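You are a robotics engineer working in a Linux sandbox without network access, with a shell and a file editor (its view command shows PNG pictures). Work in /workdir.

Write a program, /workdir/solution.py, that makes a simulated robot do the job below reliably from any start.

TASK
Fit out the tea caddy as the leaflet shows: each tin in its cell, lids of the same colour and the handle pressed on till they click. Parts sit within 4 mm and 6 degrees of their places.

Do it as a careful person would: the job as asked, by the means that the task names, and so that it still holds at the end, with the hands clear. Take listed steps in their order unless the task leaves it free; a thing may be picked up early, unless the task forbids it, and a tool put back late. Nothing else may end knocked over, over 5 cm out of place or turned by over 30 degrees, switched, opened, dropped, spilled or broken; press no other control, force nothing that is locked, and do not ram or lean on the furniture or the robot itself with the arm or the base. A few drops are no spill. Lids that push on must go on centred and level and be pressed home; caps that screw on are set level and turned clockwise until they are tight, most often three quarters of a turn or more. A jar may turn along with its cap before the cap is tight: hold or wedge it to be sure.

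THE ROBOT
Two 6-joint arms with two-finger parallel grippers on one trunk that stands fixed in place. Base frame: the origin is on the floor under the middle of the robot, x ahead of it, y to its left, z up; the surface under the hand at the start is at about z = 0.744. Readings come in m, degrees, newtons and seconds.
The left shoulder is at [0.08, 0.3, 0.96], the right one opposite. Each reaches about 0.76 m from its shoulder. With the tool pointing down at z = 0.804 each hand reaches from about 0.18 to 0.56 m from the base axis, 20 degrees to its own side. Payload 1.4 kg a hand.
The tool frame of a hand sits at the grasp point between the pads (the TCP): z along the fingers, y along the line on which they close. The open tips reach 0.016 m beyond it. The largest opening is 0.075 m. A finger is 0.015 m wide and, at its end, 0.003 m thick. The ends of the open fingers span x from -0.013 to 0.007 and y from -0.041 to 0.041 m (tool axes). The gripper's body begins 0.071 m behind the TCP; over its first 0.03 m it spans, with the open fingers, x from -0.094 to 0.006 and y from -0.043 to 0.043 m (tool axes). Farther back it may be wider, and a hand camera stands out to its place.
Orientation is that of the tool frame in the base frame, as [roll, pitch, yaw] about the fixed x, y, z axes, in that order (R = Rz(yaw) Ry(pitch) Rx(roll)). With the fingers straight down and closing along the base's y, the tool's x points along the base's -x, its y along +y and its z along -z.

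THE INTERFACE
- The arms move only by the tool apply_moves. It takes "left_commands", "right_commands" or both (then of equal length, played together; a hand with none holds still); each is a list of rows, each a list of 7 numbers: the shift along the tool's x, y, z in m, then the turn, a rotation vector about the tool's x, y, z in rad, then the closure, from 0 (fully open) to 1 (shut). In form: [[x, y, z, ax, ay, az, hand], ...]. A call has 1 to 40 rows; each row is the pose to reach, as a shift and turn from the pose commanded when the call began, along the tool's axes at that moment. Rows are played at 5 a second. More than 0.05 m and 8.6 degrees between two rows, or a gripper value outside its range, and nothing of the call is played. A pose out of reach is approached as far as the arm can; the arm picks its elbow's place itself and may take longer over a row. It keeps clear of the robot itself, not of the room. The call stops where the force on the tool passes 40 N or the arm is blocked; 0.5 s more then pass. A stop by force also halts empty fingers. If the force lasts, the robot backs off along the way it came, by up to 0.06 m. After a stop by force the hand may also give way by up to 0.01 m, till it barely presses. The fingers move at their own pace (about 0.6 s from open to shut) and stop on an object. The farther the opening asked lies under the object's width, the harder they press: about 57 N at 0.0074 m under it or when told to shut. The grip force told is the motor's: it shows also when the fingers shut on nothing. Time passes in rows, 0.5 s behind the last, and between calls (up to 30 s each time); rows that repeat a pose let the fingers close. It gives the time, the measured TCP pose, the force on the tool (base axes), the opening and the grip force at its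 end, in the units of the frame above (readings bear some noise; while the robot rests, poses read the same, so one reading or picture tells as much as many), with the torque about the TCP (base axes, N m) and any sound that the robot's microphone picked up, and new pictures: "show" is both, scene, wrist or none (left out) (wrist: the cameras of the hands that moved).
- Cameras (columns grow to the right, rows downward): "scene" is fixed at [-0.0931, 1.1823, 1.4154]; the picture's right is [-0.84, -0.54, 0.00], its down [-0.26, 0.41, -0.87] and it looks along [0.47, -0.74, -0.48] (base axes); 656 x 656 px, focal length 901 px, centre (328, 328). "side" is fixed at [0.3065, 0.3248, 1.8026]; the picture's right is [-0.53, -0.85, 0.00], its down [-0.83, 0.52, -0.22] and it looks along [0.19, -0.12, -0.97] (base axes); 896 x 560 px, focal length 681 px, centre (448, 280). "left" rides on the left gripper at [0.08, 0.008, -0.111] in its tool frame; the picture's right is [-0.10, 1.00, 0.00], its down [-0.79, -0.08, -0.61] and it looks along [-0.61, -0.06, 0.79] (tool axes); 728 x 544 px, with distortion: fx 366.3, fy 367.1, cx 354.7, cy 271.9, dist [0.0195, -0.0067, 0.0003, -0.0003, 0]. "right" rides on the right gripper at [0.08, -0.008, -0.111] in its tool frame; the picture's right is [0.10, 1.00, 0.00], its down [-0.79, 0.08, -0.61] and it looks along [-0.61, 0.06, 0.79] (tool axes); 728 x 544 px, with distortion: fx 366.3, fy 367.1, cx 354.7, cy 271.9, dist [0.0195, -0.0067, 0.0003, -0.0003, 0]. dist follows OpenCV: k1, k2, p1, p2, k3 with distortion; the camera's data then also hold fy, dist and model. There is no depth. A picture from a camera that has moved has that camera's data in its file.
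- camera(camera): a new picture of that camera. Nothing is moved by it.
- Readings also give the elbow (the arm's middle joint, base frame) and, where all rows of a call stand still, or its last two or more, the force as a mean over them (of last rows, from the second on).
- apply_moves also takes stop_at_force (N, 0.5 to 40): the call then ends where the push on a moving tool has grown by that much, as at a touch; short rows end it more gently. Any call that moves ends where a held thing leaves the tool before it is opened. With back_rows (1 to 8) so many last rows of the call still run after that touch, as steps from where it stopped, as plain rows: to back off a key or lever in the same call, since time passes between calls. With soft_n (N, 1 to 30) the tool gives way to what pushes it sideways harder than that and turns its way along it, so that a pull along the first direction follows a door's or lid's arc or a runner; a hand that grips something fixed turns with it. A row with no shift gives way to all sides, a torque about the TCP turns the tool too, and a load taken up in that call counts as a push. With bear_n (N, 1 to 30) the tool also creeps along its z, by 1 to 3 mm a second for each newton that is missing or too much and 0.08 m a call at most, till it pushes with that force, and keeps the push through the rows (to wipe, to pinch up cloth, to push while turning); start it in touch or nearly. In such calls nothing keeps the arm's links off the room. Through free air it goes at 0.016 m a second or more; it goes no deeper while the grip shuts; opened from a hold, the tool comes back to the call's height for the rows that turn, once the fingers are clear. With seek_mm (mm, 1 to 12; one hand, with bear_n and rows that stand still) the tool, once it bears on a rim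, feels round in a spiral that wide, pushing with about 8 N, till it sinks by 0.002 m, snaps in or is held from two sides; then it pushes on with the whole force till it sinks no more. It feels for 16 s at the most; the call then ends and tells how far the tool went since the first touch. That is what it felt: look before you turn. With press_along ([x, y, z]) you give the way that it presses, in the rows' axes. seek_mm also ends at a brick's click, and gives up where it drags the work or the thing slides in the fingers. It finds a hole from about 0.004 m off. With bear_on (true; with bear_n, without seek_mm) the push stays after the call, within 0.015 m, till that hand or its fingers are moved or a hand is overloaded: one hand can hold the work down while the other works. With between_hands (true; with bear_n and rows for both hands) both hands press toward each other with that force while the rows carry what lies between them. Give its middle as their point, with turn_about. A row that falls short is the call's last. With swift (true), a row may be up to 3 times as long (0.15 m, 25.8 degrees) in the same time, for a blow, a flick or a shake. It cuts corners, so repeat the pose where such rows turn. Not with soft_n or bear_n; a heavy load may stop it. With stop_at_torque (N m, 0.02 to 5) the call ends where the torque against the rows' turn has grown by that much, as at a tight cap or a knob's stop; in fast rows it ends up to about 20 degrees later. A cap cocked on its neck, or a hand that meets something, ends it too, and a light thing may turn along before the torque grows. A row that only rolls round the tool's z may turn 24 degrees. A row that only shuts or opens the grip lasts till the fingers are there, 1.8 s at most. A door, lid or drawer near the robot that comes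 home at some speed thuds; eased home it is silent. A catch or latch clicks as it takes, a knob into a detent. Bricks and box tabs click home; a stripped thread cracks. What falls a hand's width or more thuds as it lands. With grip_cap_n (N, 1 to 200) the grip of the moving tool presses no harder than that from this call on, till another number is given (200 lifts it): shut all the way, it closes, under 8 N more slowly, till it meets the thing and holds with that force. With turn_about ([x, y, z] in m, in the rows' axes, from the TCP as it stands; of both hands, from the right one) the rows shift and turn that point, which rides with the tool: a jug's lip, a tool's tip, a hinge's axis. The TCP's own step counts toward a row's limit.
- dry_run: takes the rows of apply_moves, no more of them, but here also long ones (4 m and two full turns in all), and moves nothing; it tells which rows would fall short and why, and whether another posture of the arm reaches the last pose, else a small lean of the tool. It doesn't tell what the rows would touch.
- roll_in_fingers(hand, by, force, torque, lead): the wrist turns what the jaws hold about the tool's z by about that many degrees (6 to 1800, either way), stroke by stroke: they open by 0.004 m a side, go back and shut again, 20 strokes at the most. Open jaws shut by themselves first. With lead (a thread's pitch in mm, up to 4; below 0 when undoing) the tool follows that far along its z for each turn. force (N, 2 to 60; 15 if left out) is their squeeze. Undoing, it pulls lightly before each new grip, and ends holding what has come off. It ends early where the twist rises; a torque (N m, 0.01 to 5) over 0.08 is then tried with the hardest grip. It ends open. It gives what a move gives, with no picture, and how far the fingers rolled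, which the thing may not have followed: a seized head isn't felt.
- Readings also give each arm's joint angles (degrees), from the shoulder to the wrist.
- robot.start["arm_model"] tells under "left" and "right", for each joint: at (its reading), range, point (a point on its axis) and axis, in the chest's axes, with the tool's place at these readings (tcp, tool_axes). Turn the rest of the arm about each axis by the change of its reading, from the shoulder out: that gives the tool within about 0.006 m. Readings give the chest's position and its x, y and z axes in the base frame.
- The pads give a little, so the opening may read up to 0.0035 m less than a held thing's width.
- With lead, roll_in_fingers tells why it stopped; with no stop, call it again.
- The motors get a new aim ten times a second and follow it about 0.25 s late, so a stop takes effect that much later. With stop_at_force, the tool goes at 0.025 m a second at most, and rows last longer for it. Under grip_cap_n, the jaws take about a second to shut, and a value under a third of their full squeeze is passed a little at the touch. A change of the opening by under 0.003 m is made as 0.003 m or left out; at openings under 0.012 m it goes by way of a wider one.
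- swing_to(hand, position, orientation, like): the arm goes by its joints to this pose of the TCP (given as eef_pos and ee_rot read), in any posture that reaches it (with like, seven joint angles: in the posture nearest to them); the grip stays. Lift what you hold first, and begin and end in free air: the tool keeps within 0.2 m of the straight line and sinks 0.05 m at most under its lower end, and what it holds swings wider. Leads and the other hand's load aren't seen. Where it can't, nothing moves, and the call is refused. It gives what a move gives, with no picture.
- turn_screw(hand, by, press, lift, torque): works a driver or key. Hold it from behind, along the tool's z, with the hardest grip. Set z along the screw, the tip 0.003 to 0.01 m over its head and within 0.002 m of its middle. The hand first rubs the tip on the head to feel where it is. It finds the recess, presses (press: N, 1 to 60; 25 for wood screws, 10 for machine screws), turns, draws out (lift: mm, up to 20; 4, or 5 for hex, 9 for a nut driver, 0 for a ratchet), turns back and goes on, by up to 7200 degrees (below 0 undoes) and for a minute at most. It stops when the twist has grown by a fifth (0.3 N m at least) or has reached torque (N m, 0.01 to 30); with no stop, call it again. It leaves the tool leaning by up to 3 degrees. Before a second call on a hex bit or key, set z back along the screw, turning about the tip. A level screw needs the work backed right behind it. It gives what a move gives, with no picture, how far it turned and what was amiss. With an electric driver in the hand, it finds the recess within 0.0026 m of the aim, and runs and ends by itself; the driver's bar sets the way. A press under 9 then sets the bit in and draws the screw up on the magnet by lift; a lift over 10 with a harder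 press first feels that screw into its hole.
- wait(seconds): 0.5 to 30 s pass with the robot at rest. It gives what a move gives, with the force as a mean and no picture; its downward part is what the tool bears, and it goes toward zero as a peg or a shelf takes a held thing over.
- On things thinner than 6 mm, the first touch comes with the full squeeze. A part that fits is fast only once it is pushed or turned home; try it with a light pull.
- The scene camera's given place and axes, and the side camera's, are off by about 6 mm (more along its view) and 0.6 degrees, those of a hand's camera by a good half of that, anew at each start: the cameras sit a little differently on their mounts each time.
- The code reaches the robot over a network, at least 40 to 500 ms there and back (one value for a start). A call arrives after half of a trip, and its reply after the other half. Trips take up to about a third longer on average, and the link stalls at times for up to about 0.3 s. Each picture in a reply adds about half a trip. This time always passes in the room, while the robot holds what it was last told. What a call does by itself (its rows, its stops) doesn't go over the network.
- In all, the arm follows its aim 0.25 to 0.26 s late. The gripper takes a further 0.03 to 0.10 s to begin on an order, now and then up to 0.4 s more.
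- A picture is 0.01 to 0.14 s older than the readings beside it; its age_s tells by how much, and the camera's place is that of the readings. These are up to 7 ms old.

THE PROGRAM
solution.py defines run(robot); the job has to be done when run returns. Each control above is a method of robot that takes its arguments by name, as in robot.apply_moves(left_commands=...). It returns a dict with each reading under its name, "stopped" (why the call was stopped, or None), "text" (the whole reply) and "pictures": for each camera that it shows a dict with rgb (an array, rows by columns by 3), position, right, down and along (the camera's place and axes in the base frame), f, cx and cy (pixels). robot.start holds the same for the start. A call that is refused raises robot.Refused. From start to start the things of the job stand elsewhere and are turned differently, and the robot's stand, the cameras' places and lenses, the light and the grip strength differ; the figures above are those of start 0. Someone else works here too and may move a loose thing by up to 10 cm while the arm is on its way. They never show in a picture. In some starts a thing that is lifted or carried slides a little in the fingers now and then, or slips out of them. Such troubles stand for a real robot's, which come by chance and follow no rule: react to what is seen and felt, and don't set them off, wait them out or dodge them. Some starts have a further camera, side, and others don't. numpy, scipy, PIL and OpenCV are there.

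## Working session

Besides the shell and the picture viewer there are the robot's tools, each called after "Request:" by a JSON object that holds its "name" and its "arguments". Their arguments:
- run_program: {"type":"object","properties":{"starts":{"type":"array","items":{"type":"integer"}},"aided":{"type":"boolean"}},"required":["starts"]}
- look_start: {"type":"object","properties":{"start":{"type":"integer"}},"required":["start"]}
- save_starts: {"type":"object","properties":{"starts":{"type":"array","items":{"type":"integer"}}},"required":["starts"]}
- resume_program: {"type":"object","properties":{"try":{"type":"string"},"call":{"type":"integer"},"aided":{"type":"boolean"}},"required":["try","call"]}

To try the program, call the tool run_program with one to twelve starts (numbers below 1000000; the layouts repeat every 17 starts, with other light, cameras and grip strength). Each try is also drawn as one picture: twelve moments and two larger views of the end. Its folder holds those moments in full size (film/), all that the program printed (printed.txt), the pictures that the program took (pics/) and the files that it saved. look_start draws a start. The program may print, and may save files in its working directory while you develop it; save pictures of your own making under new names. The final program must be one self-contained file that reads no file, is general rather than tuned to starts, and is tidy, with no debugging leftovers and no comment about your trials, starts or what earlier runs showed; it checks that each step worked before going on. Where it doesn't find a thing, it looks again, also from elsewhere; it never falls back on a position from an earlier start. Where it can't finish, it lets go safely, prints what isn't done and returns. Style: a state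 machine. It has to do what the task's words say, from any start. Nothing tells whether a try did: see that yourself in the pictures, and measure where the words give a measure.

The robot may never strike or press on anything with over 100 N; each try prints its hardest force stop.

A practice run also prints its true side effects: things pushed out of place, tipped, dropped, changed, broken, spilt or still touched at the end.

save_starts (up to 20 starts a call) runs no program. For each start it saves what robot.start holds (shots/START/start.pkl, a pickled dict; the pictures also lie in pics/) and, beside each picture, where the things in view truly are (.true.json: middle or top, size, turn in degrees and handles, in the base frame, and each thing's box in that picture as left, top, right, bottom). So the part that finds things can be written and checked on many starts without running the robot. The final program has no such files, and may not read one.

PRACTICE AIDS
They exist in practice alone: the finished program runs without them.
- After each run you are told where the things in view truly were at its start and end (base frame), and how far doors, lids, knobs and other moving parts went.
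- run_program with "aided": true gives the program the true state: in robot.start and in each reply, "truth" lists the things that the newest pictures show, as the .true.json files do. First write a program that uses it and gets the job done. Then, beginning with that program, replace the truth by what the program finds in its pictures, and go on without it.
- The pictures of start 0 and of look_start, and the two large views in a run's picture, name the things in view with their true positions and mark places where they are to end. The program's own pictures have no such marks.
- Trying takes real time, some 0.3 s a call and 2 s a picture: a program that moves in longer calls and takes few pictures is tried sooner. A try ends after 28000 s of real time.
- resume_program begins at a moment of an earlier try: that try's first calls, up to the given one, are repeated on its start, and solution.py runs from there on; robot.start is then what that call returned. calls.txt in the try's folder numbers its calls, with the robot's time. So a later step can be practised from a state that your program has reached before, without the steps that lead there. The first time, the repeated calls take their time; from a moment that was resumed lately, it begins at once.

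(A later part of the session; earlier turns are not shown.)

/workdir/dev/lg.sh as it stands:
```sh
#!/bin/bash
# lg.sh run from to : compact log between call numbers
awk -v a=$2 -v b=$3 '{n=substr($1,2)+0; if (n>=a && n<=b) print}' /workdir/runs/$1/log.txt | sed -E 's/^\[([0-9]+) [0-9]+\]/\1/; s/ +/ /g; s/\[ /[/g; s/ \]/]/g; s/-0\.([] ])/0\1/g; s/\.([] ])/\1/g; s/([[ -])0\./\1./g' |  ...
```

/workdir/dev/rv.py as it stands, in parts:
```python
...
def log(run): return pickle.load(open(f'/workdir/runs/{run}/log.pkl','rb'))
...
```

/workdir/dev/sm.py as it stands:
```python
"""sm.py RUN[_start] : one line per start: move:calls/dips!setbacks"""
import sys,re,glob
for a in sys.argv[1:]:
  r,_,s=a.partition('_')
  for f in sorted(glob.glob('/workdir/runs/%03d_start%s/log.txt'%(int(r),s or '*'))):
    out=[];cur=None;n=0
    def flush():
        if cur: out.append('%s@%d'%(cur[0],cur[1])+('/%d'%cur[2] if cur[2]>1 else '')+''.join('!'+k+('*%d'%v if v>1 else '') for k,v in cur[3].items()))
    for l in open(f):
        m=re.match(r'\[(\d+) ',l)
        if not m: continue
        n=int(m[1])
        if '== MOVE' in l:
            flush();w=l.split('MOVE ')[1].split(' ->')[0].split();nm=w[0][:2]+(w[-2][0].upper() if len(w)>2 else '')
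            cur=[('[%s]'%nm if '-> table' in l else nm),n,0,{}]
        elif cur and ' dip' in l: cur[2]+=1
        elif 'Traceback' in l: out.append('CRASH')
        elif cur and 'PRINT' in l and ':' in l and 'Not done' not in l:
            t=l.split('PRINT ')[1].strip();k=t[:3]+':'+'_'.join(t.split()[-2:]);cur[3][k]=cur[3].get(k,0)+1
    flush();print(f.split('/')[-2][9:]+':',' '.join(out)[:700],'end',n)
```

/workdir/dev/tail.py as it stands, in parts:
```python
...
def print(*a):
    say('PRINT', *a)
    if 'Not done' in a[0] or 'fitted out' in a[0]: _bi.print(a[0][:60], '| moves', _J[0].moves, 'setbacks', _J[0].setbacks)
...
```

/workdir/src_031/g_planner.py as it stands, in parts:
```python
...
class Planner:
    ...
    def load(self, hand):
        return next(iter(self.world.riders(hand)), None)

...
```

Request:
{"name": "run_program", "arguments": {"starts": [99,123,124,125,126,127,128,129,130,131,132,133], "aided": true}}

```text
start 99: the program ran to its end; ended at 1333 s after 563 calls; force stops 0; side effects: none; picture: runs/032_start99/film.png
truly, at the start (base frame, m): tea caddy middle [0.725, 0.168, 0.753], turned -111.0 degrees; long divider middle [0.564, -0.251, 0.755], turned -123.0 degrees; short divider middle [0.497, -0.208, 0.755], turned -123.0 degrees; short divider middle [0.531, -0.23, 0.755], turned -123.0 degrees; green tea tin middle [0.443, 0.258, 0.766], turned 3.0 degrees; red tea tin middle [0.588, 0.374, 0.766], turned 49.0 degrees; yellow tea tin middle [0.473, 0.334, 0.766], turned -110.0 degrees; blue tea tin middle [0.598, 0.205, 0.766], turned 143.0 degrees; orange tea tin middle [0.736, 0.361, 0.766], turned 58.0 degrees; purple tea tin middle [0.527, 0.083, 0.766], turned 169.0 degrees; green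 tin lid middle [0.378, -0.247, 0.738], turned -159.0 degrees; red tin lid middle [0.434, 0.09, 0.738], turned 77.0 degrees; yellow tin lid middle [0.382, -0.03, 0.738], turned 7.0 degrees; blue tin lid middle [0.544, -0.047, 0.738], turned -38.0 degrees; orange tin lid middle [0.718, -0.256, 0.738], turned -121.0 degrees; purple tin lid middle [0.399, -0.157, 0.738], turned -134.0 degrees
truly, at the end (base frame, m): tea caddy middle [0.515, 0.024, 0.753], turned -99.0 degrees; long divider middle [0.515, 0.024, 0.756], turned -99.0 degrees; short divider middle [0.51, -0.006, 0.756], turned 171.0 degrees; short divider middle [0.519, 0.053, 0.756], turned 171.0 degrees; green tea tin middle [0.551, 0.08, 0.772], turned 138.0 degrees; red tea tin middle [0.542, 0.022, 0.772], turned -17.0 degrees; yellow tea tin middle [0.533, -0.038, 0.772], turned 180.0 degrees; blue tea tin middle [0.493, 0.087, 0.772], turned -136.0 degrees; orange tea tin middle [0.484, 0.026, 0.772], turned 77.0 degrees; purple tea tin middle [0.474, -0.032, 0.772], turned 69.0 degrees; green tin lid middle [0.551, 0.08, 0.806], turned -129.0 degrees; red tin lid middle [0.542, 0.022, 0.806], turned 28.0 degrees; yellow tin lid middle [0.533, -0.038, 0.806], turned 8.0 degrees; blue tin lid middle [0.493, 0.087, 0.806], turned -27.0 degrees; orange tin lid middle [0.484, 0.026, 0.806], turned -90.0 degrees; purple tin lid middle [0.474, -0.032, 0.806], turned -133.0 degrees
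The caddy is fitted out. | moves 25 setbacks 0

start 123: the program ran to its end; ended at 1125 s after 508 calls; force stops 0; side effects: none; picture: runs/032_start123/film.png
truly, at the start (base frame, m): tea caddy middle [0.498, 0.125, 0.764], turned -80.0 degrees; long divider middle [0.689, -0.091, 0.766], turned -84.0 degrees; short divider middle [0.609, -0.099, 0.766], turned -84.0 degrees; short divider middle [0.649, -0.095, 0.766], turned -84.0 degrees; green tea tin middle [0.45, 0.468, 0.777], turned 117.0 degrees; red tea tin middle [0.429, 0.272, 0.777], turned -7.0 degrees; yellow tea tin middle [0.358, 0.481, 0.777], turned 75.0 degrees; blue tea tin middle [0.559, 0.297, 0.777], turned 87.0 degrees; orange tea tin middle [0.338, 0.374, 0.777], turned -106.0 degrees; purple tea tin middle [0.546, 0.421, 0.777], turned -141.0 degrees; green tin lid middle [0.623, 0.223, 0.749], turned -57.0 degrees; red tin lid middle [0.237, 0.469, 0.749], turned -171.0 degrees; yellow tin lid middle [0.425, -0.077, 0.749], turned -23.0 degrees; blue tin lid middle [0.337, -0.114, 0.749], turned -34.0 degrees; orange tin lid middle [0.486, -0.213, 0.749], turned -107.0 degrees; purple tin lid middle [0.244, 0.383, 0.749], turned 91.0 degrees
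truly, at the end (base frame, m): tea caddy middle [0.494, 0.127, 0.764], turned -80.0 degrees; long divider middle [0.493, 0.127, 0.767], turned -80.0 degrees; short divider middle [0.488, 0.156, 0.767], turned 10.0 degrees; short divider middle [0.498, 0.098, 0.767], turned 10.0 degrees; green tea tin middle [0.51, 0.191, 0.783], turned 88.0 degrees; red tea tin middle [0.52, 0.133, 0.783], turned 4.0 degrees; yellow tea tin middle [0.53, 0.075, 0.783], turned 18.0 degrees; blue tea tin middle [0.452, 0.181, 0.783], turned 148.0 degrees; orange tea tin middle [0.463, 0.121, 0.783], turned -7.0 degrees; purple tea tin middle [0.472, 0.065, 0.783], turned -30.0 degrees; green tin lid middle [0.51, 0.191, 0.817], turned -87.0 degrees; red tin lid middle [0.52, 0.133, 0.817], turned -60.0 degrees; yellow tin lid middle [0.53, 0.075, 0.817], turned 57.0 degrees; blue tin lid middle [0.452, 0.181, 0.817], turned -34.0 degrees; orange tin lid middle [0.463, 0.121, 0.817], turned 113.0 degrees; purple tin lid middle [0.472, 0.065, 0.817], turned -79.0 degrees
The caddy is fitted out. | moves 22 setbacks 0

start 124: the program ran to its end; ended at 1286 s after 557 calls; force stops 0; side effects: none; picture: runs/032_start124/film.png
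truly, at the start (base frame, m): tea caddy middle [0.465, 0.143, 0.754], turned -78.0 degrees; long divider middle [0.607, -0.085, 0.756], turned -88.0 degrees; short divider middle [0.527, -0.088, 0.756], turned -88.0 degrees; short divider middle [0.567, -0.087, 0.756], turned -88.0 degrees; green tea tin middle [0.281, 0.463, 0.768], turned -79.0 degrees; red tea tin middle [0.626, 0.22, 0.768], turned -108.0 degrees; yellow tea tin middle [0.508, 0.325, 0.768], turned 66.0 degrees; blue tea tin middle [0.635, 0.434, 0.768], turned -120.0 degrees; orange tea tin middle [0.353, 0.302, 0.768], turned 52.0 degrees; purple tea tin middle [0.518, 0.49, 0.768], turned -115.0 degrees; green tin lid middle [0.423, -0.032, 0.739], turned -137.0 degrees; red tin lid middle [0.219, 0.238, 0.739], turned -95.0 degrees; yellow tin lid middle [0.439, -0.172, 0.739], turned 114.0 degrees; blue tin lid middle [0.317, -0.013, 0.739], turned -158.0 degrees; orange tin lid middle [0.459, -0.28, 0.739], turned -19.0 degrees; purple tin lid middle [0.315, 0.174, 0.739], turned -156.0 degrees
truly, at the end (base frame, m): tea caddy middle [0.417, 0.144, 0.754], turned -89.0 degrees; long divider middle [0.416, 0.144, 0.757], turned -89.0 degrees; short divider middle [0.416, 0.174, 0.757], turned 1.0 degrees; short divider middle [0.417, 0.115, 0.757], turned 1.0 degrees; green tea tin middle [0.443, 0.205, 0.774], turned 101.0 degrees; red tea tin middle [0.445, 0.147, 0.774], turned -158.0 degrees; yellow tea tin middle [0.445, 0.085, 0.774], turned -146.0 degrees; blue tea tin middle [0.385, 0.203, 0.774], turned -88.0 degrees; orange tea tin middle [0.385, 0.144, 0.774], turned 159.0 degrees; purple tea tin middle [0.386, 0.088, 0.774], turned 136.0 degrees; green tin lid middle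 [0.443, 0.205, 0.807], turned -117.0 degrees; red tin lid middle [0.445, 0.147, 0.807], turned -84.0 degrees; yellow tin lid middle [0.445, 0.085, 0.807], turned 6.0 degrees; blue tin lid middle [0.385, 0.203, 0.807], turned -88.0 degrees; orange tin lid middle [0.385, 0.144, 0.807], turned -38.0 degrees; purple tin lid middle [0.386, 0.088, 0.807], turned -155.0 degrees
The caddy is fitted out. | moves 22 setbacks 0

start 125: the program ran to its end; ended at 1600 s after 711 calls; force stops 0; side effects: none; picture: runs/032_start125/film.png
truly, at the start (base frame, m): tea caddy middle [0.503, -0.001, 0.755], turned -92.0 degrees; long divider middle [0.559, -0.288, 0.757], turned -86.0 degrees; short divider middle [0.479, -0.293, 0.757], turned -86.0 degrees; short divider middle [0.519, -0.29, 0.757], turned -86.0 degrees; green tea tin middle [0.336, 0.335, 0.769], turned 132.0 degrees; red tea tin middle [0.518, 0.18, 0.769], turned -149.0 degrees; yellow tea tin middle [0.426, 0.212, 0.769], turned -85.0 degrees; blue tea tin middle [0.512, 0.381, 0.769], turned -80.0 degrees; orange tea tin middle [0.623, 0.277, 0.769], turned 144.0 degrees; purple tea tin middle [0.61, 0.184, 0.769], turned 125.0 degrees; green tin lid middle [0.37, -0.05, 0.74], turned 148.0 degrees; red tin lid middle [0.333, 0.059, 0.74], turned -41.0 degrees; yellow tin lid middle [0.395, -0.206, 0.74], turned 73.0 degrees; blue tin lid middle [0.735, -0.266, 0.74], turned 31.0 degrees; orange tin lid middle [0.309, -0.255, 0.74], turned -91.0 degrees; purple tin lid middle [0.307, -0.163, 0.74], turned 63.0 degrees
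truly, at the end (base frame, m): tea caddy middle [0.456, -0.003, 0.755], turned -70.0 degrees; long divider middle [0.455, -0.003, 0.758], turned -70.0 degrees; short divider middle [0.466, -0.031, 0.758], turned 20.0 degrees; short divider middle [0.446, 0.025, 0.758], turned 20.0 degrees; green tea tin middle [0.463, 0.064, 0.775], turned -169.0 degrees; red tea tin middle [0.481, 0.009, 0.775], turned 171.0 degrees; yellow tea tin middle [0.501, -0.048, 0.775], turned -106.0 degrees; blue tea tin middle [0.407, 0.042, 0.775], turned 154.0 degrees; orange tea tin middle [0.427, -0.012, 0.775], turned 43.0 degrees; purple tea tin middle [0.445, -0.067, 0.775], turned 124.0 degrees; green tin lid middle [0.463, 0.064, 0.809], turned -13.0 degrees; red tin lid middle [0.481, 0.009, 0.809], turned 168.0 degrees; yellow tin lid middle [0.501, -0.048, 0.809], turned 102.0 degrees; blue tin lid middle [0.407, 0.042, 0.809], turned 99.0 degrees; orange tin lid middle [0.427, -0.012, 0.809], turned -42.0 degrees; purple tin lid middle [0.445, -0.067, 0.809], turned 92.0 degrees
The caddy is fitted out. | moves 20 setbacks 1

start 126: the program ran to its end; ended at 1433 s after 621 calls; force stops 0; side effects: none; picture: runs/032_start126/film.png
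truly, at the start (base frame, m): tea caddy middle [0.534, 0.052, 0.753], turned -96.0 degrees; long divider middle [0.62, -0.194, 0.755], turned -86.0 degrees; short divider middle [0.54, -0.2, 0.755], turned -86.0 degrees; short divider middle [0.58, -0.197, 0.755], turned -86.0 degrees; green tea tin middle [0.421, 0.395, 0.767], turned -47.0 degrees; red tea tin middle [0.655, 0.363, 0.767], turned 42.0 degrees; yellow tea tin middle [0.402, 0.172, 0.767], turned 159.0 degrees; blue tea tin middle [0.592, 0.257, 0.767], turned 1.0 degrees; orange tea tin middle [0.39, 0.261, 0.767], turned -178.0 degrees; purple tea tin middle [0.473, 0.258, 0.767], turned 76.0 degrees; green tin lid middle [0.366, -0.048, 0.738], turned 89.0 degrees; red tin lid middle [0.672, 0.071, 0.738], turned 164.0 degrees; yellow tin lid middle [0.458, -0.363, 0.738], turned -97.0 degrees; blue tin lid middle [0.381, -0.259, 0.738], turned 170.0 degrees; orange tin lid middle [0.453, -0.255, 0.738], turned -99.0 degrees; purple tin lid middle [0.41, 0.028, 0.738], turned 3.0 degrees
truly, at the end (base frame, m): tea caddy middle [0.526, 0.049, 0.753], turned -96.0 degrees; long divider middle [0.526, 0.049, 0.756], turned -96.0 degrees; short divider middle [0.523, 0.02, 0.756], turned 174.0 degrees; short divider middle [0.529, 0.079, 0.756], turned 174.0 degrees; green tea tin middle [0.559, 0.107, 0.773], turned -83.0 degrees; red tea tin middle [0.556, 0.048, 0.773], turned -23.0 degrees; yellow tea tin middle [0.547, -0.014, 0.773], turned 145.0 degrees; blue tea tin middle [0.501, 0.111, 0.773], turned 24.0 degrees; orange tea tin middle [0.495, 0.052, 0.773], turned 126.0 degrees; purple tea tin middle [0.49, -0.005, 0.773], turned -149.0 degrees; green tin lid middle [0.559, 0.107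, 0.806], turned 123.0 degrees; red tin lid middle [0.556, 0.048, 0.806], turned 148.0 degrees; yellow tin lid middle [0.547, -0.014, 0.806], turned -112.0 degrees; blue tin lid middle [0.501, 0.111, 0.806], turned 164.0 degrees; orange tin lid middle [0.495, 0.052, 0.806], turned -45.0 degrees; purple tin lid middle [0.49, -0.005, 0.806], turned -33.0 degrees
The caddy is fitted out. | moves 20 setbacks 1

start 127: the program ran to its end; ended at 1086 s after 458 calls; force stops 0; side effects: none; picture: runs/032_start127/film.png
truly, at the start (base frame, m): tea caddy middle [0.494, 0.036, 0.755], turned -99.0 degrees; long divider middle [0.545, -0.237, 0.757], turned -95.0 degrees; short divider middle [0.465, -0.229, 0.757], turned -95.0 degrees; short divider middle [0.505, -0.233, 0.757], turned -95.0 degrees; green tea tin middle [0.544, 0.247, 0.768], turned 81.0 degrees; red tea tin middle [0.38, 0.448, 0.768], turned 11.0 degrees; yellow tea tin middle [0.628, 0.027, 0.768], turned -85.0 degrees; blue tea tin middle [0.471, 0.361, 0.768], turned 102.0 degrees; orange tea tin middle [0.285, 0.355, 0.768], turned -72.0 degrees; purple tea tin middle [0.626, 0.363, 0.768], turned 75.0 degrees; green tin lid middle [0.344, 0.115, 0.74], turned 19.0 degrees; red tin lid middle [0.368, 0.203, 0.74], turned -9.0 degrees; yellow tin lid middle [0.35, -0.198, 0.74], turned 3.0 degrees; blue tin lid middle [0.34, -0.103, 0.74], turned 99.0 degrees; orange tin lid middle [0.334, 0.006, 0.74], turned -67.0 degrees; purple tin lid middle [0.367, 0.31, 0.74], turned -166.0 degrees
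truly, at the end (base frame, m): tea caddy middle [0.484, 0.034, 0.755], turned -99.0 degrees; long divider middle [0.483, 0.034, 0.758], turned -99.0 degrees; short divider middle [0.479, 0.005, 0.758], turned 171.0 degrees; short divider middle [0.488, 0.063, 0.758], turned 171.0 degrees; green tea tin middle [0.52, 0.09, 0.774], turned 63.0 degrees; red tea tin middle [0.511, 0.032, 0.774], turned -75.0 degrees; yellow tea tin middle [0.503, -0.029, 0.774], turned -74.0 degrees; blue tea tin middle [0.462, 0.098, 0.774], turned 12.0 degrees; orange tea tin middle [0.453, 0.041, 0.774], turned 139.0 degrees; purple tea tin middle [0.444, -0.019, 0.774], turned 107.0 degrees; green tin lid middle [0.52, 0.09, 0.808], turned 10.0 degrees; red tin lid middle [0.511, 0.032, 0.808], turned 32.0 degrees; yellow tin lid middle [0.503, -0.029, 0.808], turned -95.0 degrees; blue tin lid middle [0.462, 0.098, 0.808], turned 120.0 degrees; orange tin lid middle [0.453, 0.041, 0.808], turned -66.0 degrees; purple tin lid middle [0.444, -0.019, 0.808], turned 55.0 degrees
The caddy is fitted out. | moves 17 setbacks 0

start 128: the program ran to its end; ended at 1465 s after 633 calls; force stops 0; side effects: none; picture: runs/032_start128/film.png
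truly, at the start (base frame, m): tea caddy middle [0.482, 0.144, 0.757], turned -85.0 degrees; long divider middle [0.565, -0.155, 0.759], turned -94.0 degrees; short divider middle [0.485, -0.15, 0.759], turned -94.0 degrees; short divider middle [0.525, -0.152, 0.759], turned -94.0 degrees; green tea tin middle [0.607, 0.458, 0.77], turned 79.0 degrees; red tea tin middle [0.592, 0.355, 0.77], turned -136.0 degrees; yellow tea tin middle [0.347, 0.438, 0.77], turned -161.0 degrees; blue tea tin middle [0.411, 0.338, 0.77], turned -121.0 degrees; orange tea tin middle [0.312, 0.214, 0.77], turned -99.0 degrees; purple tea tin middle [0.656, 0.248, 0.77], turned 144.0 degrees; green tin lid middle [0.423, -0.021, 0.742], turned -21.0 degrees; red tin lid middle [0.331, 0.343, 0.742], turned -87.0 degrees; yellow tin lid middle [0.34, -0.047, 0.742], turned -98.0 degrees; blue tin lid middle [0.351, -0.207, 0.742], turned -92.0 degrees; orange tin lid middle [0.332, -0.128, 0.742], turned -61.0 degrees; purple tin lid middle [0.344, 0.094, 0.742], turned -21.0 degrees
truly, at the end (base frame, m): tea caddy middle [0.439, 0.081, 0.757], turned -97.0 degrees; long divider middle [0.439, 0.081, 0.76], turned -97.0 degrees; short divider middle [0.435, 0.052, 0.76], turned 173.0 degrees; short divider middle [0.443, 0.111, 0.76], turned -7.0 degrees; green tea tin middle [0.473, 0.139, 0.776], turned 73.0 degrees; red tea tin middle [0.466, 0.08, 0.776], turned 158.0 degrees; yellow tea tin middle [0.459, 0.022, 0.776], turned 32.0 degrees; blue tea tin middle [0.415, 0.145, 0.776], turned -127.0 degrees; orange tea tin middle [0.408, 0.087, 0.776], turned 133.0 degrees; purple tea tin middle [0.401, 0.027, 0.776], turned 178.0 degrees; green tin lid middle [0.473,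 0.139, 0.81], turned 143.0 degrees; red tin lid middle [0.466, 0.08, 0.81], turned -47.0 degrees; yellow tin lid middle [0.459, 0.022, 0.81], turned -86.0 degrees; blue tin lid middle [0.415, 0.145, 0.81], turned -79.0 degrees; orange tin lid middle [0.408, 0.087, 0.81], turned -37.0 degrees; purple tin lid middle [0.401, 0.027, 0.81], turned -7.0 degrees
The caddy is fitted out. | moves 21 setbacks 0

start 129: the program ran to its end; ended at 2305 s after 1001 calls; force stops 0; side effects: none; picture: runs/032_start129/film.png
truly, at the start (base frame, m): tea caddy middle [0.589, 0.099, 0.763], turned -105.0 degrees; long divider middle [0.57, -0.166, 0.765], turned -101.0 degrees; short divider middle [0.491, -0.15, 0.765], turned -101.0 degrees; short divider middle [0.531, -0.158, 0.765], turned -101.0 degrees; green tea tin middle [0.493, 0.503, 0.777], turned 131.0 degrees; red tea tin middle [0.753, 0.211, 0.777], turned 7.0 degrees; yellow tea tin middle [0.544, 0.361, 0.777], turned 153.0 degrees; blue tea tin middle [0.716, 0.053, 0.777], turned 108.0 degrees; orange tea tin middle [0.681, 0.45, 0.777], turned 3.0 degrees; purple tea tin middle [0.472, 0.183, 0.777], turned 46.0 degrees; green tin lid middle [0.439, -0.003, 0.748], turned 5.0 degrees; red tin lid middle [0.368, 0.181, 0.748], turned 164.0 degrees; yellow tin lid middle [0.44, -0.312, 0.748], turned -146.0 degrees; blue tin lid middle [0.793, -0.158, 0.748], turned -36.0 degrees; orange tin lid middle [0.337, -0.13, 0.748], turned -81.0 degrees; purple tin lid middle [0.454, 0.364, 0.748], turned -61.0 degrees
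truly, at the end (base frame, m): tea caddy middle [0.462, 0.076, 0.763], turned -92.0 degrees; long divider middle [0.461, 0.076, 0.766], turned -92.0 degrees; short divider middle [0.462, 0.106, 0.766], turned 178.0 degrees; short divider middle [0.461, 0.047, 0.766], turned 178.0 degrees; green tea tin middle [0.49, 0.136, 0.783], turned 89.0 degrees; red tea tin middle [0.489, 0.077, 0.783], turned -75.0 degrees; yellow tea tin middle [0.487, 0.016, 0.783], turned 100.0 degrees; blue tea tin middle [0.433, 0.135, 0.783], turned 145.0 degrees; orange tea tin middle [0.43, 0.077, 0.783], turned 21.0 degrees; purple tea tin middle [0.429, 0.02, 0.783], turned 112.0 degrees; green tin lid middle [0.49, 0.136, 0.816], turned 123.0 degrees; red tin lid middle [0.489, 0.077, 0.816], turned -105.0 degrees; yellow tin lid middle [0.487, 0.016, 0.816], turned -98.0 degrees; blue tin lid middle [0.806, -0.161, 0.748], turned -33.0 degrees; orange tin lid middle [0.43, 0.077, 0.816], turned -54.0 degrees; purple tin lid middle [0.429, 0.02, 0.816], turned 80.0 degrees

    self.note(self.robot.apply_moves(**rows, **options))
              ~~~~~~~~~~~~~~~~~~~~~~^^^^^^^^^^^^^^^^^^^
  File "solution.py", line 2336, in call
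    if _N[0] > 1000: raise RuntimeError('too many calls')
                     ^^^^^^^^^^^^^^^^^^^^^^^^^^^^^^^^^^^^
RuntimeError: too many calls

start 130: the program ran to its end; ended at 1063 s after 445 calls; force stops 0; side effects: none; picture: runs/032_start130/film.png
truly, at the start (base frame, m): tea caddy middle [0.474, -0.15, 0.759], turned -146.0 degrees; long divider middle [0.286, -0.365, 0.761], turned -138.0 degrees; short divider middle [0.232, -0.306, 0.761], turned -138.0 degrees; short divider middle [0.259, -0.336, 0.761], turned -138.0 degrees; green tea tin middle [0.642, -0.074, 0.773], turned 172.0 degrees; red tea tin middle [0.631, 0.072, 0.773], turned 72.0 degrees; yellow tea tin middle [0.434, -0.026, 0.773], turned 58.0 degrees; blue tea tin middle [0.327, -0.073, 0.773], turned -163.0 degrees; orange tea tin middle [0.8, -0.098, 0.773], turned 20.0 degrees; purple tea tin middle [0.71, 0.018, 0.773], turned -104.0 degrees; green tin lid middle [0.256, -0.184, 0.744], turned 92.0 degrees; red tin lid middle [0.499, 0.067, 0.744], turned -73.0 degrees; yellow tin lid middle [0.591, -0.216, 0.744], turned -151.0 degrees; blue tin lid middle [0.158, -0.219, 0.744], turned -177.0 degrees; purple tin lid middle [0.208, -0.085, 0.744], turned 145.0 degrees; caddy handle middle [0.313, -0.395, 0.797], turned -138.0 degrees
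truly, at the end (base frame, m): tea caddy middle [0.411, -0.09, 0.759], turned -123.0 degrees; long divider middle [0.41, -0.089, 0.762], turned -123.0 degrees; short divider middle [0.394, -0.115, 0.762], turned 147.0 degrees; short divider middle [0.427, -0.065, 0.762], turned -33.0 degrees; green tea tin middle [0.465, -0.056, 0.779], turned -141.0 degrees; red tea tin middle [0.433, -0.105, 0.779], turned 100.0 degrees; yellow tea tin middle [0.402, -0.156, 0.779], turned -6.0 degrees; blue tea tin middle [0.418, -0.025, 0.779], turned -65.0 degrees; orange tea tin middle [0.8, -0.098, 0.773], turned 20.0 degrees; purple tea tin middle [0.352, -0.122, 0.779], turned -105.0 degrees; green tin lid middle [0.465, -0.056, 0.812], turned -122.0 degrees; red tin lid middle [0.433, -0.105, 0.812], turned -126.0 degrees; yellow tin lid middle [0.402, -0.156, 0.812], turned 26.0 degrees; blue tin lid middle [0.158, -0.219, 0.744], turned -177.0 degrees; purple tin lid middle [0.208, -0.085, 0.744], turned 145.0 degrees; caddy handle middle [0.411, -0.09, 0.816], turned -123.0 degrees
Not done: orange lid, orange tin, blue lid, purple lid | moves 19 setbacks 0

start 131: the program ran to its end; ended at 1266 s after 564 calls; force stops 0; side effects: none; picture: runs/032_start131/film.png
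truly, at the start (base frame, m): tea caddy middle [0.536, 0.145, 0.769], turned -81.0 degrees; long divider middle [0.663, -0.119, 0.771], turned -65.0 degrees; short divider middle [0.59, -0.153, 0.771], turned -65.0 degrees; short divider middle [0.627, -0.136, 0.771], turned -65.0 degrees; green tea tin middle [0.435, 0.392, 0.782], turned -107.0 degrees; red tea tin middle [0.522, 0.357, 0.782], turned 16.0 degrees; yellow tea tin middle [0.451, 0.311, 0.782], turned 161.0 degrees; blue tea tin middle [0.692, 0.19, 0.782], turned -87.0 degrees; orange tea tin middle [0.352, 0.333, 0.782], turned 62.0 degrees; purple tea tin middle [0.626, 0.325, 0.782], turned 166.0 degrees; green tin lid middle [0.418, 0.054, 0.754], turned 116.0 degrees; red tin lid middle [0.327, 0.232, 0.754], turned -133.0 degrees; yellow tin lid middle [0.386, 0.146, 0.754], turned -61.0 degrees; blue tin lid middle [0.442, -0.215, 0.754], turned -12.0 degrees; orange tin lid middle [0.484, -0.068, 0.754], turned -163.0 degrees; purple tin lid middle [0.386, -0.09, 0.754], turned 180.0 degrees
truly, at the end (base frame, m): tea caddy middle [0.524, 0.148, 0.769], turned -81.0 degrees; long divider middle [0.524, 0.148, 0.772], turned -81.0 degrees; short divider middle [0.529, 0.119, 0.772], turned 9.0 degrees; short divider middle [0.52, 0.177, 0.772], turned 9.0 degrees; green tea tin middle [0.542, 0.21, 0.788], turned 55.0 degrees; red tea tin middle [0.551, 0.154, 0.788], turned -45.0 degrees; yellow tea tin middle [0.56, 0.096, 0.788], turned 128.0 degrees; blue tea tin middle [0.485, 0.202, 0.788], turned -92.0 degrees; orange tea tin middle [0.493, 0.144, 0.788], turned 41.0 degrees; purple tea tin middle [0.502, 0.087, 0.788], turned 145.0 degrees; green tin lid middle [0.542,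 0.21, 0.822], turned 74.0 degrees; red tin lid middle [0.551, 0.154, 0.822], turned 125.0 degrees; yellow tin lid middle [0.56, 0.096, 0.822], turned -133.0 degrees; blue tin lid middle [0.485, 0.202, 0.822], turned 126.0 degrees; orange tin lid middle [0.493, 0.144, 0.822], turned -124.0 degrees; purple tin lid middle [0.502, 0.087, 0.822], turned -161.0 degrees
The caddy is fitted out. | moves 22 setbacks 0

start 132: the program ran to its end; ended at 1818 s after 686 calls; force stops 0; side effects: none; picture: runs/032_start132/film.png
truly, at the start (base frame, m): tea caddy middle [0.518, 0.064, 0.763], turned -81.0 degrees; long divider middle [0.665, -0.228, 0.765], turned -80.0 degrees; short divider middle [0.586, -0.241, 0.765], turned -80.0 degrees; short divider middle [0.626, -0.235, 0.765], turned -80.0 degrees; green tea tin middle [0.342, 0.371, 0.776], turned 126.0 degrees; red tea tin middle [0.623, 0.452, 0.776], turned 149.0 degrees; yellow tea tin middle [0.555, 0.253, 0.776], turned -113.0 degrees; blue tea tin middle [0.423, 0.265, 0.776], turned -40.0 degrees; orange tea tin middle [0.541, 0.417, 0.776], turned 160.0 degrees; purple tea tin middle [0.673, 0.189, 0.776], turned 11.0 degrees; green tin lid middle [0.369, -0.033, 0.748], turned -88.0 degrees; red tin lid middle [0.379, 0.078, 0.748], turned 144.0 degrees; yellow tin lid middle [0.497, -0.255, 0.748], turned -70.0 degrees; blue tin lid middle [0.396, -0.111, 0.748], turned -172.0 degrees; orange tin lid middle [0.798, -0.206, 0.748], turned 178.0 degrees; purple tin lid middle [0.336, 0.227, 0.748], turned -127.0 degrees
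truly, at the end (base frame, m): tea caddy middle [0.47, 0.021, 0.763], turned -92.0 degrees; long divider middle [0.469, 0.021, 0.766], turned 88.0 degrees; short divider middle [0.471, 0.051, 0.766], turned -2.0 degrees; short divider middle [0.468, -0.008, 0.766], turned -2.0 degrees; green tea tin middle [0.499, 0.08, 0.782], turned -165.0 degrees; red tea tin middle [0.497, 0.022, 0.782], turned 67.0 degrees; yellow tea tin middle [0.494, -0.039, 0.782], turned -154.0 degrees; blue tea tin middle [0.441, 0.083, 0.782], turned -24.0 degrees; orange tea tin middle [0.438, 0.023, 0.782], turned -87.0 degrees; purple tea tin middle [0.436, -0.036, 0.782], turned 60.0 degrees; green tin lid middle [0.499, 0.08, 0.816], turned -110.0 degrees; red tin lid middle [0.497, 0.022, 0.816], turned 91.0 degrees; yellow tin lid middle [0.494, -0.039, 0.816], turned 9.0 degrees; blue tin lid middle [0.441, 0.083, 0.816], turned -124.0 degrees; orange tin lid middle [0.438, 0.023, 0.816], turned -148.0 degrees; purple tin lid middle [0.436, -0.036, 0.816], turned 137.0 degrees
The caddy is fitted out. | moves 29 setbacks 0

start 133: the program ran to its end; ended at 1303 s after 581 calls; force stops 0; side effects: none; picture: runs/032_start133/film.png
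truly, at the start (base frame, m): tea caddy middle [0.725, 0.168, 0.761], turned -111.0 degrees; long divider middle [0.564, -0.251, 0.763], turned -123.0 degrees; short divider middle [0.497, -0.208, 0.763], turned -123.0 degrees; short divider middle [0.531, -0.23, 0.763], turned -123.0 degrees; green tea tin middle [0.443, 0.258, 0.775], turned 3.0 degrees; red tea tin middle [0.588, 0.374, 0.775], turned 49.0 degrees; yellow tea tin middle [0.473, 0.334, 0.775], turned -110.0 degrees; blue tea tin middle [0.598, 0.205, 0.775], turned 143.0 degrees; orange tea tin middle [0.736, 0.361, 0.775], turned 58.0 degrees; purple tea tin middle [0.527, 0.083, 0.775], turned 169.0 degrees; green tin lid middle [0.378, -0.247, 0.746], turned -159.0 degrees; red tin lid middle [0.434, 0.09, 0.746], turned 77.0 degrees; yellow tin lid middle [0.382, -0.03, 0.746], turned 7.0 degrees; blue tin lid middle [0.544, -0.047, 0.746], turned -38.0 degrees; orange tin lid middle [0.718, -0.256, 0.746], turned -121.0 degrees; purple tin lid middle [0.399, -0.157, 0.746], turned -134.0 degrees
truly, at the end (base frame, m): tea caddy middle [0.511, 0.022, 0.761], turned -100.0 degrees; long divider middle [0.511, 0.022, 0.764], turned -100.0 degrees; short divider middle [0.517, 0.052, 0.764], turned 170.0 degrees; short divider middle [0.506, -0.007, 0.764], turned 170.0 degrees; green tea tin middle [0.549, 0.078, 0.781], turned 135.0 degrees; red tea tin middle [0.538, 0.018, 0.781], turned -21.0 degrees; yellow tea tin middle [0.528, -0.039, 0.781], turned 179.0 degrees; blue tea tin middle [0.491, 0.086, 0.781], turned -137.0 degrees; orange tea tin middle [0.481, 0.025, 0.781], turned 77.0 degrees; purple tea tin middle [0.471, -0.029, 0.781], turned -63.0 degrees; green tin lid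 middle [0.549, 0.078, 0.814], turned -129.0 degrees; red tin lid middle [0.538, 0.018, 0.814], turned 27.0 degrees; yellow tin lid middle [0.528, -0.039, 0.814], turned 8.0 degrees; blue tin lid middle [0.491, 0.086, 0.814], turned -68.0 degrees; orange tin lid middle [0.481, 0.025, 0.814], turned -80.0 degrees; purple tin lid middle [0.471, -0.029, 0.814], turned -123.0 degrees
The caddy is fitted out. | moves 23 setbacks 0
```

```bash
cd /workdir; cp -r src src_032; python dev/sm.py 32 | grep -E "^(125|126|128|129|132)" | cut -c1-700; grep MOVE runs/032_start129/log.txt | tail -22 | head -8 | cut -c1-120;  grep MOVE runs/032_start132/log.txt | grep "orange lid" | cut -c1-120
```

```text
125: [ra]@8 [ca]@22 loD@37 fiD@78 seD@109/2 yeT@180 reT@206 grT@233 puT@259 orT@290 blT@316 yeL@342 reL@369 grL@395 puL@421 orL@445 [ha]@466 blL@485 ha@511/11!ENT:go_in end 711
126: [orL]@8 [ra]@25 loD@42 fiD@93 seD@125 grT@158 reT@186 yeT@213 blT@240 orT@266 puT@291 grL@324 reL@346 yeL@369 blL@392 orL@418 puL@444 ha@465/12!ENT:go_in [ra]@601 end 621
128: [grL]@8 [ca]@25 [ra]@43 loD@61 fiD@107 seD@143 grT@184 reT@214 yeT@240 blT@267 orT@293 puT@320 grL@348 reL@376 yeL@400 blL@425 orL@449 puL@478 ha@498/6 [ra]@612 end 633
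129: [grL]@8 [puT]@25 [ca]@43 loD@64/7 fiD@304 seD@348 grT@386 reT@413 yeT@439 blT@464 orT@490 puT@518 grL@550 reL@573 yeL@595 orL@621 puL@647 [blL]@671 [ha]@675 [blL]@681 [ha]@684 [ha]@690 [blL]@708 [blL]@729 [blL]@751 [blL]@772 [blL]@793 [blL]@814 [blL]@835 [blL]@856 [blL]@880 [blL]@901 [blL]@923 [blL]@952 [blL]@975 CRASH [blL]@998 end 1001
132: [ca]@8 [yeL]@25 [ra]@46 [ra]@64 loD@78 fiD@113 seD@160 grT@194 reT@225 yeT@249 blT@278 orT@303 puT@328 grL@357 reL@381 yeL@403 blL@429 puL@455 [orL]@485 [orL]@500 [ha]@526 [ha]@544 [ra]@568 orL@582 [orL]@585 orL@605 ha@630 [ra]@664 end 686
[595 1428] == MOVE yellow lid right -> yellow tin cost 2.9 tilt 19 from [ 441. -315.] to [489.  16.]
[621 1482] == MOVE orange lid left -> orange tin cost 2.7 tilt 1 from [ 337. -132.] to [432.  74.]
[647 1542] == MOVE purple lid left -> purple tin cost 2.6 tilt 6 from [456. 363.] to [430.  18.]
[671 1603] == MOVE blue lid right -> table cost 21.0 tilt 58 from [ 794. -161.] to [ 780. -180.]
[675 1616] == MOVE handle right -> table cost 2.1 tilt 25 from [ 601. -177.] to [ 380. -200.]
[681 1638] == MOVE blue lid right -> table cost 25.7 tilt 58 from [ 794. -158.] to [ 780. -180.]
[684 1646] == MOVE handle right -> table cost 2.1 tilt 25 from [ 601. -177.] to [ 380. -200.]
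[690 1668] == MOVE handle right -> table cost 2.1 tilt 25 from [ 601. -177.] to [ 380. -200.]
[485 1273] == MOVE orange lid right -> table cost 14.8 tilt 58 from [ 796. -209.] to [ 780. -220.]
[500 1313] == MOVE orange lid right -> table cost 13.0 tilt 58 from [ 780. -226.] to [ 720. -120.]
[582 1543] == MOVE orange lid right -> orange tin cost 6.5 tilt 49 from [ 727. -134.] to [436.  22.]
[585 1550] == MOVE orange lid right -> table cost 6.0 tilt 58 from [ 735. -139.] to [ 630. -180.]
[605 1597] == MOVE orange lid right -> orange tin cost 3.3 tilt 29 from [ 633. -178.] to [436.  22.]
```

```bash
cd /workdir; dev/lg.sh 032_start129 671 772 130 | grep -v -E "^[0-9]+ [A-Z]+$"
```

```text
671 look lr ca ra puL puT 10 [.2 -.3 -.1] lean [0 -.1]
671 == MOVE blue lid right -> table cost 21.0 tilt 58 from [794 -161] to [780 -180]
675 look r blL 1 [25.8 36.9 0] lean [0 0]
675 == MOVE handle right -> table cost 2.1 tilt 25 from [601 -177] to [380 -200]
678 look r ca 5 
680 look lrs ca ra ha 13 
681 == MOVE blue lid right -> table cost 25.7 tilt 58 from [794 -158] to [780 -180]
684 look r blL 1 [27.5 29.9 0] lean [0 0]
684 == MOVE handle right -> table cost 2.1 tilt 25 from [601 -177] to [380 -200]
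687 look r ca 5 
689 look lrs ca ra ha 13 
690 == MOVE handle right -> table cost 2.1 tilt 25 from [601 -177] to [380 -200]
692 look r ca ra 6 
694 settle 2 2 [-1.3 -.6 -1.2 .3 .1 -.5]
695 go [.6 -.8 1.5 -.1 -.1 .3] 
695 settle 0 1.50 [.6 -.8 1.5 -.1 -.1 .3]
696 fingers .00 18.50 57.20
697 go [5.3 -.8 4.3 0 -.5 -.1] 
699 look r ca ra 2 [-3 4.5 31.7 -3 2.5 30.9] lean [.2 -.6]
701 settle 2 .59 [-1.9 .3 -3.1 .1 .4 -.2]
702 dip [-1.9 2.8 -3.5 -1.9 3.2 -5.2] lean [.5 -.3]
703 push [0 0 0] felt [-.1, .1, -.5] [-1.8 2.6 -3.3 -1.8 3 -4.9] lean [.5 -.3]
704 fingers 36 36.40 .10
705 go [-1.7 -.1 -1.5 0 .2 0] [0 0 0 0 0 0] lean [0 0]
706 look rl ca ra 7 [0 0 0 0 0 0] lean [0 0]
708 look rls ca ra ha 13 [1.4 -.2 .2 1.3 .8 .7] lean [-.2 -.1]
708 == MOVE blue lid right -> table cost 7.5 tilt 58 from [794 -163] to [670 -200]
711 look r blL 1 
713 look r blL 1 
714 settle 1 2 [-.4 .2 -1.3 -.1 0 -.1]
715 go [-.6 -.3 -1.6 -.1 .1 -.1] 
716 push [0 0 -4] felt [3.9, .3, 6.9] 
717 go [3.5 .5 5 .1 -.6 .2] 
718 go [7.6 .4 8.3 -.2 -1.3 -.1] 
719 go [11.3 -.7 19.5 .3 -1.6 -.5] 
720 go [12.2 .1 20 .1 -1.6 .1] 
721 go [11.7 1.1 20.1 -.1 -1.7 .3] 
722 go [12.7 1.3 19.7 .4 -1.7 0] 
723 go [10.8 1.9 19.3 .3 -1.6 .4] 
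724 go [9.4 2.8 18.2 .3 -1.5 .8] 
725 go [6 2.6 12.7 .3 -.8 .8] 
726 push [0 0 0] felt [3.2, -.2, -1.8] [-5.4 -3.4 0] lean [0 0]
727 fingers 14 13.60 .10
728 go [1.7 .2 2.7 0 -.2 .1] [-5.4 -3.4 0] lean [0 0]
729 look rl ca ra blL 6 
729 == MOVE blue lid right -> table cost 7.5 tilt 58 from [792 -164] to [670 -200]
732 look r blL 1 
734 look r blL 1 
736 settle 2 2 [-.3 -.4 .6 -.2 .1 0]
737 go [-.5 -1.2 -1.6 -.2 .2 -.1] 
738 push [0 0 -4] felt [-.7, -.4, 6.8] 
739 go [2.9 .4 4.6 0 -.6 0] 
740 go [11.2 .9 18.3 .2 -1.6 -.2] 
741 go [11.7 .1 19.1 .1 -1.6 .1] 
742 go [12 -.1 19.4 .1 -1.6 .1] 
743 go [11.2 .4 19.9 .1 -1.6 .1] 
744 go [10.8 .2 19.6 .1 -1.6 .1] 
745 go [10.8 1.8 19.1 .1 -1.6 .4] 
746 go [8.3 2.5 16.7 .1 -1.5 .6] 
747 go [5.6 2.3 12 .1 -1 .6] 
748 push [0 0 0] felt [1.3, .9, -2.2] [-5.4 -3 0] lean [0 0]
749 fingers 14 13.60 .00
750 go [1.1 0 .4 0 -.1 0] [-5.4 -3 0] lean [0 0]
751 look rl ca ra blL 6 
751 == MOVE blue lid right -> table cost 7.5 tilt 58 from [792 -164] to [670 -200]
754 look r blL 1 
756 look r blL 1 
757 settle 1 2 [-.5 -.6 -1.1 0 0 -1.3]
758 go [-1.3 -.7 -2.3 -.1 .3 -.3] 
759 push [0 0 -4] felt [7.0, -.5, 6.4] 
760 go [3 .5 5.4 .1 -.5 .2] 
761 go [11 1.2 18.9 .1 -1.6 -.1] 
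762 go [11.2 -.1 19.6 .2 -1.7 -.1] 
763 go [11.4 -.4 19.9 .3 -1.7 -.1] 
764 go [11.4 .9 20.2 0 -1.7 .2] 
765 go [10.8 .9 19.8 0 -1.8 .4] 
766 go [10.4 1.1 19.4 .3 -1.7 .2] 
767 go [8.7 3.5 18.1 .3 -1.5 .6] 
768 go [6.4 1.6 12.9 .2 -1.1 .4] 
769 push [0 0 0] felt [3.5, .6, -3.0] [-6.4 -2.6 0] lean [0 0]
770 fingers 14 13.60 .10
771 go [.5 .1 1.8 0 0 0] [-6.4 -2.6 0] lean [0 0]
772 look rl ca ra blL 6 
772 == MOVE blue lid right -> table cost 7.4 tilt 58 from [791 -164] to [670 -210]
```

```bash
cd /workdir; export OMP_NUM_THREADS=1; python - <<'E'
import pickle,numpy as np
np.set_printoptions(precision=1,suppress=True,linewidth=200)
for run,a,b,nm in (('032_start129',713,730,'blue lid'),('032_start132',503,524,'orange lid')):
  L=pickle.load(open('runs/%s/log.pkl'%run,'rb'))
  for e in L[a:b]:
    r=e['r']; T=e['poses']['right']; print(e['n'],e['by'][:5],(T@[7,0,15.9,1])[:3], (e['goal']@[7,0,15.9,1])[:3] if 'goal' in e else '',r['right_contact_force'],np.array(r['right_joint angles'])[[1,3,4,5]], np.degrees(e['cmd']['right'])[1:5])
  print(L[a]['poses'][nm][:3,3])
E
python dev/rv.py 32_129:713:r 32_129:729:r
```

```text
713 look [ 807.1 -151.6  790.4]  [-1.8, -1.5, 0.4] [79.  42.4 -5.9 97.9] [ 78.8 -47.6  -6.1   7.9]
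714 settl [ 809.3 -150.4  783. ] [ 809.  -150.4  781.7] [-17.4, -2.9, 3.9] [81.1 40.5 -6.3 97.9] [ 83.  -50.8  -5.2   7.8]
715 go [ 809.5 -150.   766.7] [ 809.  -150.4  765.1] [-15.9, -4.1, 5.4] [83.6 39.3 -8.1 97.9] [ 85.7 -52.2  -9.2   7.8]
716 g [ 807.8 -150.3  760.7]  [3.9, 0.3, 6.9] [84.  39.6 -8.2 98. ] [ 87.6 -48.   -1.8   8.6]
717 go [ 789.6 -156.8  761.4] [ 792.9 -155.6  766.7] [14.1, 2.1, -1.6] [ 76.8  54.  -14.8  97.9] [ 76.7 -33.5 -10.4   8.3]
718 go [ 768.6 -162.5  757.6] [ 776.2 -161.1  766.7] [9.3, 1.2, 0.4] [ 71.8  64.6 -19.   96.8] [ 72.  -23.5 -16.1   6.6]
719 go [ 749.3 -167.2  745.9] [ 759.5 -166.7  766.7] [12.6, 2.9, -4.3] [ 69.2  72.9 -24.2  96.8] [ 68.  -15.1 -21.4   7.2]
720 go [ 732.1 -173.7  745.3] [ 742.9 -172.3  766.7] [11.0, 2.3, -3.7] [ 65.9  80.8 -28.8  96.8] [ 64.5  -7.8 -26.4   7.5]
721 go [ 715.9 -180.1  745.3] [ 726.2 -177.8  766.7] [9.7, 2.5, -4.3] [ 63.   87.1 -31.9  96.3] [ 61.4  -1.4 -31.1   6.2]
722 go [ 698.3 -186.   745.5] [ 709.6 -183.4  766.7] [8.6, 3.2, -5.9] [ 60.2  93.7 -35.8  96.3] [ 58.6   4.6 -35.5   6. ]
723 go [ 683.6 -191.9  746.1] [ 692.9 -189.   766.7] [9.3, 1.3, -6.5] [ 58.1  99.1 -39.3  96.1] [ 56.   10.1 -39.9   5.8]
724 go [ 668.4 -198.2  747.3] [ 676.3 -194.6  766.7] [8.5, 1.2, -6.2] [ 55.9 104.4 -42.6  96. ] [ 53.6  15.3 -43.9   5.2]
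725 go [ 671.6 -197.8  753.2] [ 676.3 -194.6  766.7] [3.1, 1.0, -5.4] [ 55.7 104.4 -43.8  96. ] [ 53.6  14.1 -45.2   5.1]
726 g [ 671.6 -197.8  752.6]  [3.2, -0.2, -1.8] [ 55.9 104.4 -44.   96.1] [ 55.4  14.4 -44.    5.9]
727 g [ 671.6 -197.8  752.6]  [2.8, 0.0, -2.1] [ 55.9 104.4 -44.   96.1] [ 55.4  14.4 -44.    5.9]
728 go [ 670.  -198.2  788.5] [ 671.6 -197.8  791.4] [7.3, 1.7, -5.9] [ 49.2 106.  -38.4  96.2] [ 47.1  17.  -37.5   6. ]
729 look [ 671.4 -198.6  792. ]  [-0.3, -0.4, -1.7] [ 49.3 106.1 -38.5  96.2] [ 49.3  16.1 -38.5   6.2]
[ 803.2 -155.4  742.2]
503 look [ 781.2 -227.9  781.8]  [4.1, 1.0, -1.3] [ 81.5  39.1   0.3 106.2] [ 81.  -50.6   0.2  16.1]
504 settl [ 788.8 -234.7  787.3]  [-8.5, -2.6, 3.9] [ 82.8  36.8  -0.6 106.1] [ 84.8 -54.    0.8  16.1]
505 settl [ 784.2 -236.   774.5]  [-17.5, -5.4, 4.5] [ 83.8  36.5   0.7 106.1] [ 85.2 -54.3   1.3  16.1]
506 settl [ 785.1 -235.9  777.5]  [-13.3, -4.3, 3.0] [ 83.4  37.    0.1 106.1] [ 85.  -54.3   1.1  16.1]
507 settl [ 786.7 -235.7  784.4]  [-10.7, -2.9, 3.9] [ 82.6  37.5  -0.4 106.1] [ 85.1 -54.5   1.2  16.1]
508 settl [ 788.9 -235.   786.5]  [-7.6, -2.0, 3.6] [ 83.2  35.8   0.4 106.1] [ 85.2 -54.7   1.4  16.1]
509 settl [ 788.5 -235.2  786.2]  [-11.3, -2.8, 4.5] [ 83.2  35.9   0.6 106.1] [ 85.2 -54.4   1.3  16.1]
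510 settl [ 784.6 -236.4  774.6]  [-18.3, -4.7, 3.7] [ 83.7  36.8   0.2 106.1] [ 85.3 -54.3   1.2  16.1]
511 settl [ 785.3 -236.2  775.8]  [-18.0, -4.2, 4.8] [ 83.6  36.8   0.1 106.1] [ 85.2 -54.4   1.2  16.1]
512 settl [ 787.  -235.8  779. ] [ 786.2 -233.3  781.1] [-18.0, -4.7, 4.5] [ 83.9  35.7   0.6 106.1] [ 85.1 -54.5   1.3  16. ]
513 go [ 785.7 -233.3  764.7] [ 786.2 -233.3  764.5] [-13.2, -4.1, 4.6] [ 86.2  34.4  -0.5 106.8] [ 88.2 -57.   -1.9  18. ]
514 g [ 784.6 -233.1  760.5]  [-12.7, -2.8, 9.0] [ 86.4  34.7  -0.7 106.5] [ 89.8 -53.3   4.7  14.6]
515 go [ 776.7 -213.1  761.9] [ 777.  -217.9  764.7] [15.0, 2.6, 0.0] [ 84.1  38.8  -2.3 107.6] [ 83.1 -48.1   0.3  16.2]
516 go [ 766.6 -200.8  761.8] [ 768.3 -202.5  764.7] [14.4, 1.7, -2.0] [ 81.8  43.6  -4.4 109.3] [ 81.3 -44.3  -1.3  17.9]
517 go [ 759.2 -185.7  762.2] [ 759.6 -187.2  764.7] [13.9, 2.6, -1.9] [ 80.9  45.5  -5.1 110.8] [ 79.8 -41.4  -2.7  19.3]
518 go [ 749.4 -173.   762.2] [ 751.  -171.8  764.7] [13.7, 2.6, -3.2] [ 79.4  48.5  -6.  112.4] [ 78.7 -39.1  -3.6  20.8]
519 go [ 740.5 -157.   762.3] [ 742.3 -156.4  764.7] [12.7, 3.4, -2.7] [ 78.4  50.6  -6.9 113.7] [ 77.7 -37.4  -4.4  21.9]
520 go [ 732.4 -140.3  762.6] [ 733.6 -141.   764.7] [9.3, 1.1, -0.8] [ 77.9  51.5  -6.8 114.9] [ 77.1 -36.3  -3.4  23.1]
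521 go [ 724.2 -126.3  762.8] [ 724.9 -125.6  764.7] [13.2, 3.7, -2.0] [ 77.3  52.5  -6.4 116. ] [ 76.6 -35.4  -3.4  24.4]
522 go [ 723.6 -126.5  761.6] [ 724.9 -125.6  764.7] [-0.9, -1.9, 3.4] [ 77.3  52.6  -6.6 115.9] [ 78.6 -36.3  -4.9  23.2]
523 g [ 723.6 -127.5  763.6]  [-5.4, -3.2, 1.4] [ 77.1  52.8  -6.7 116.4] [ 76.8 -37.2  -6.9  25.9]
[ 780.9 -227.7  741.6]
32_129:713:r 
32_129:729:r ra .89/.31/28/1.0; blli .06/1.00/0/.1
```

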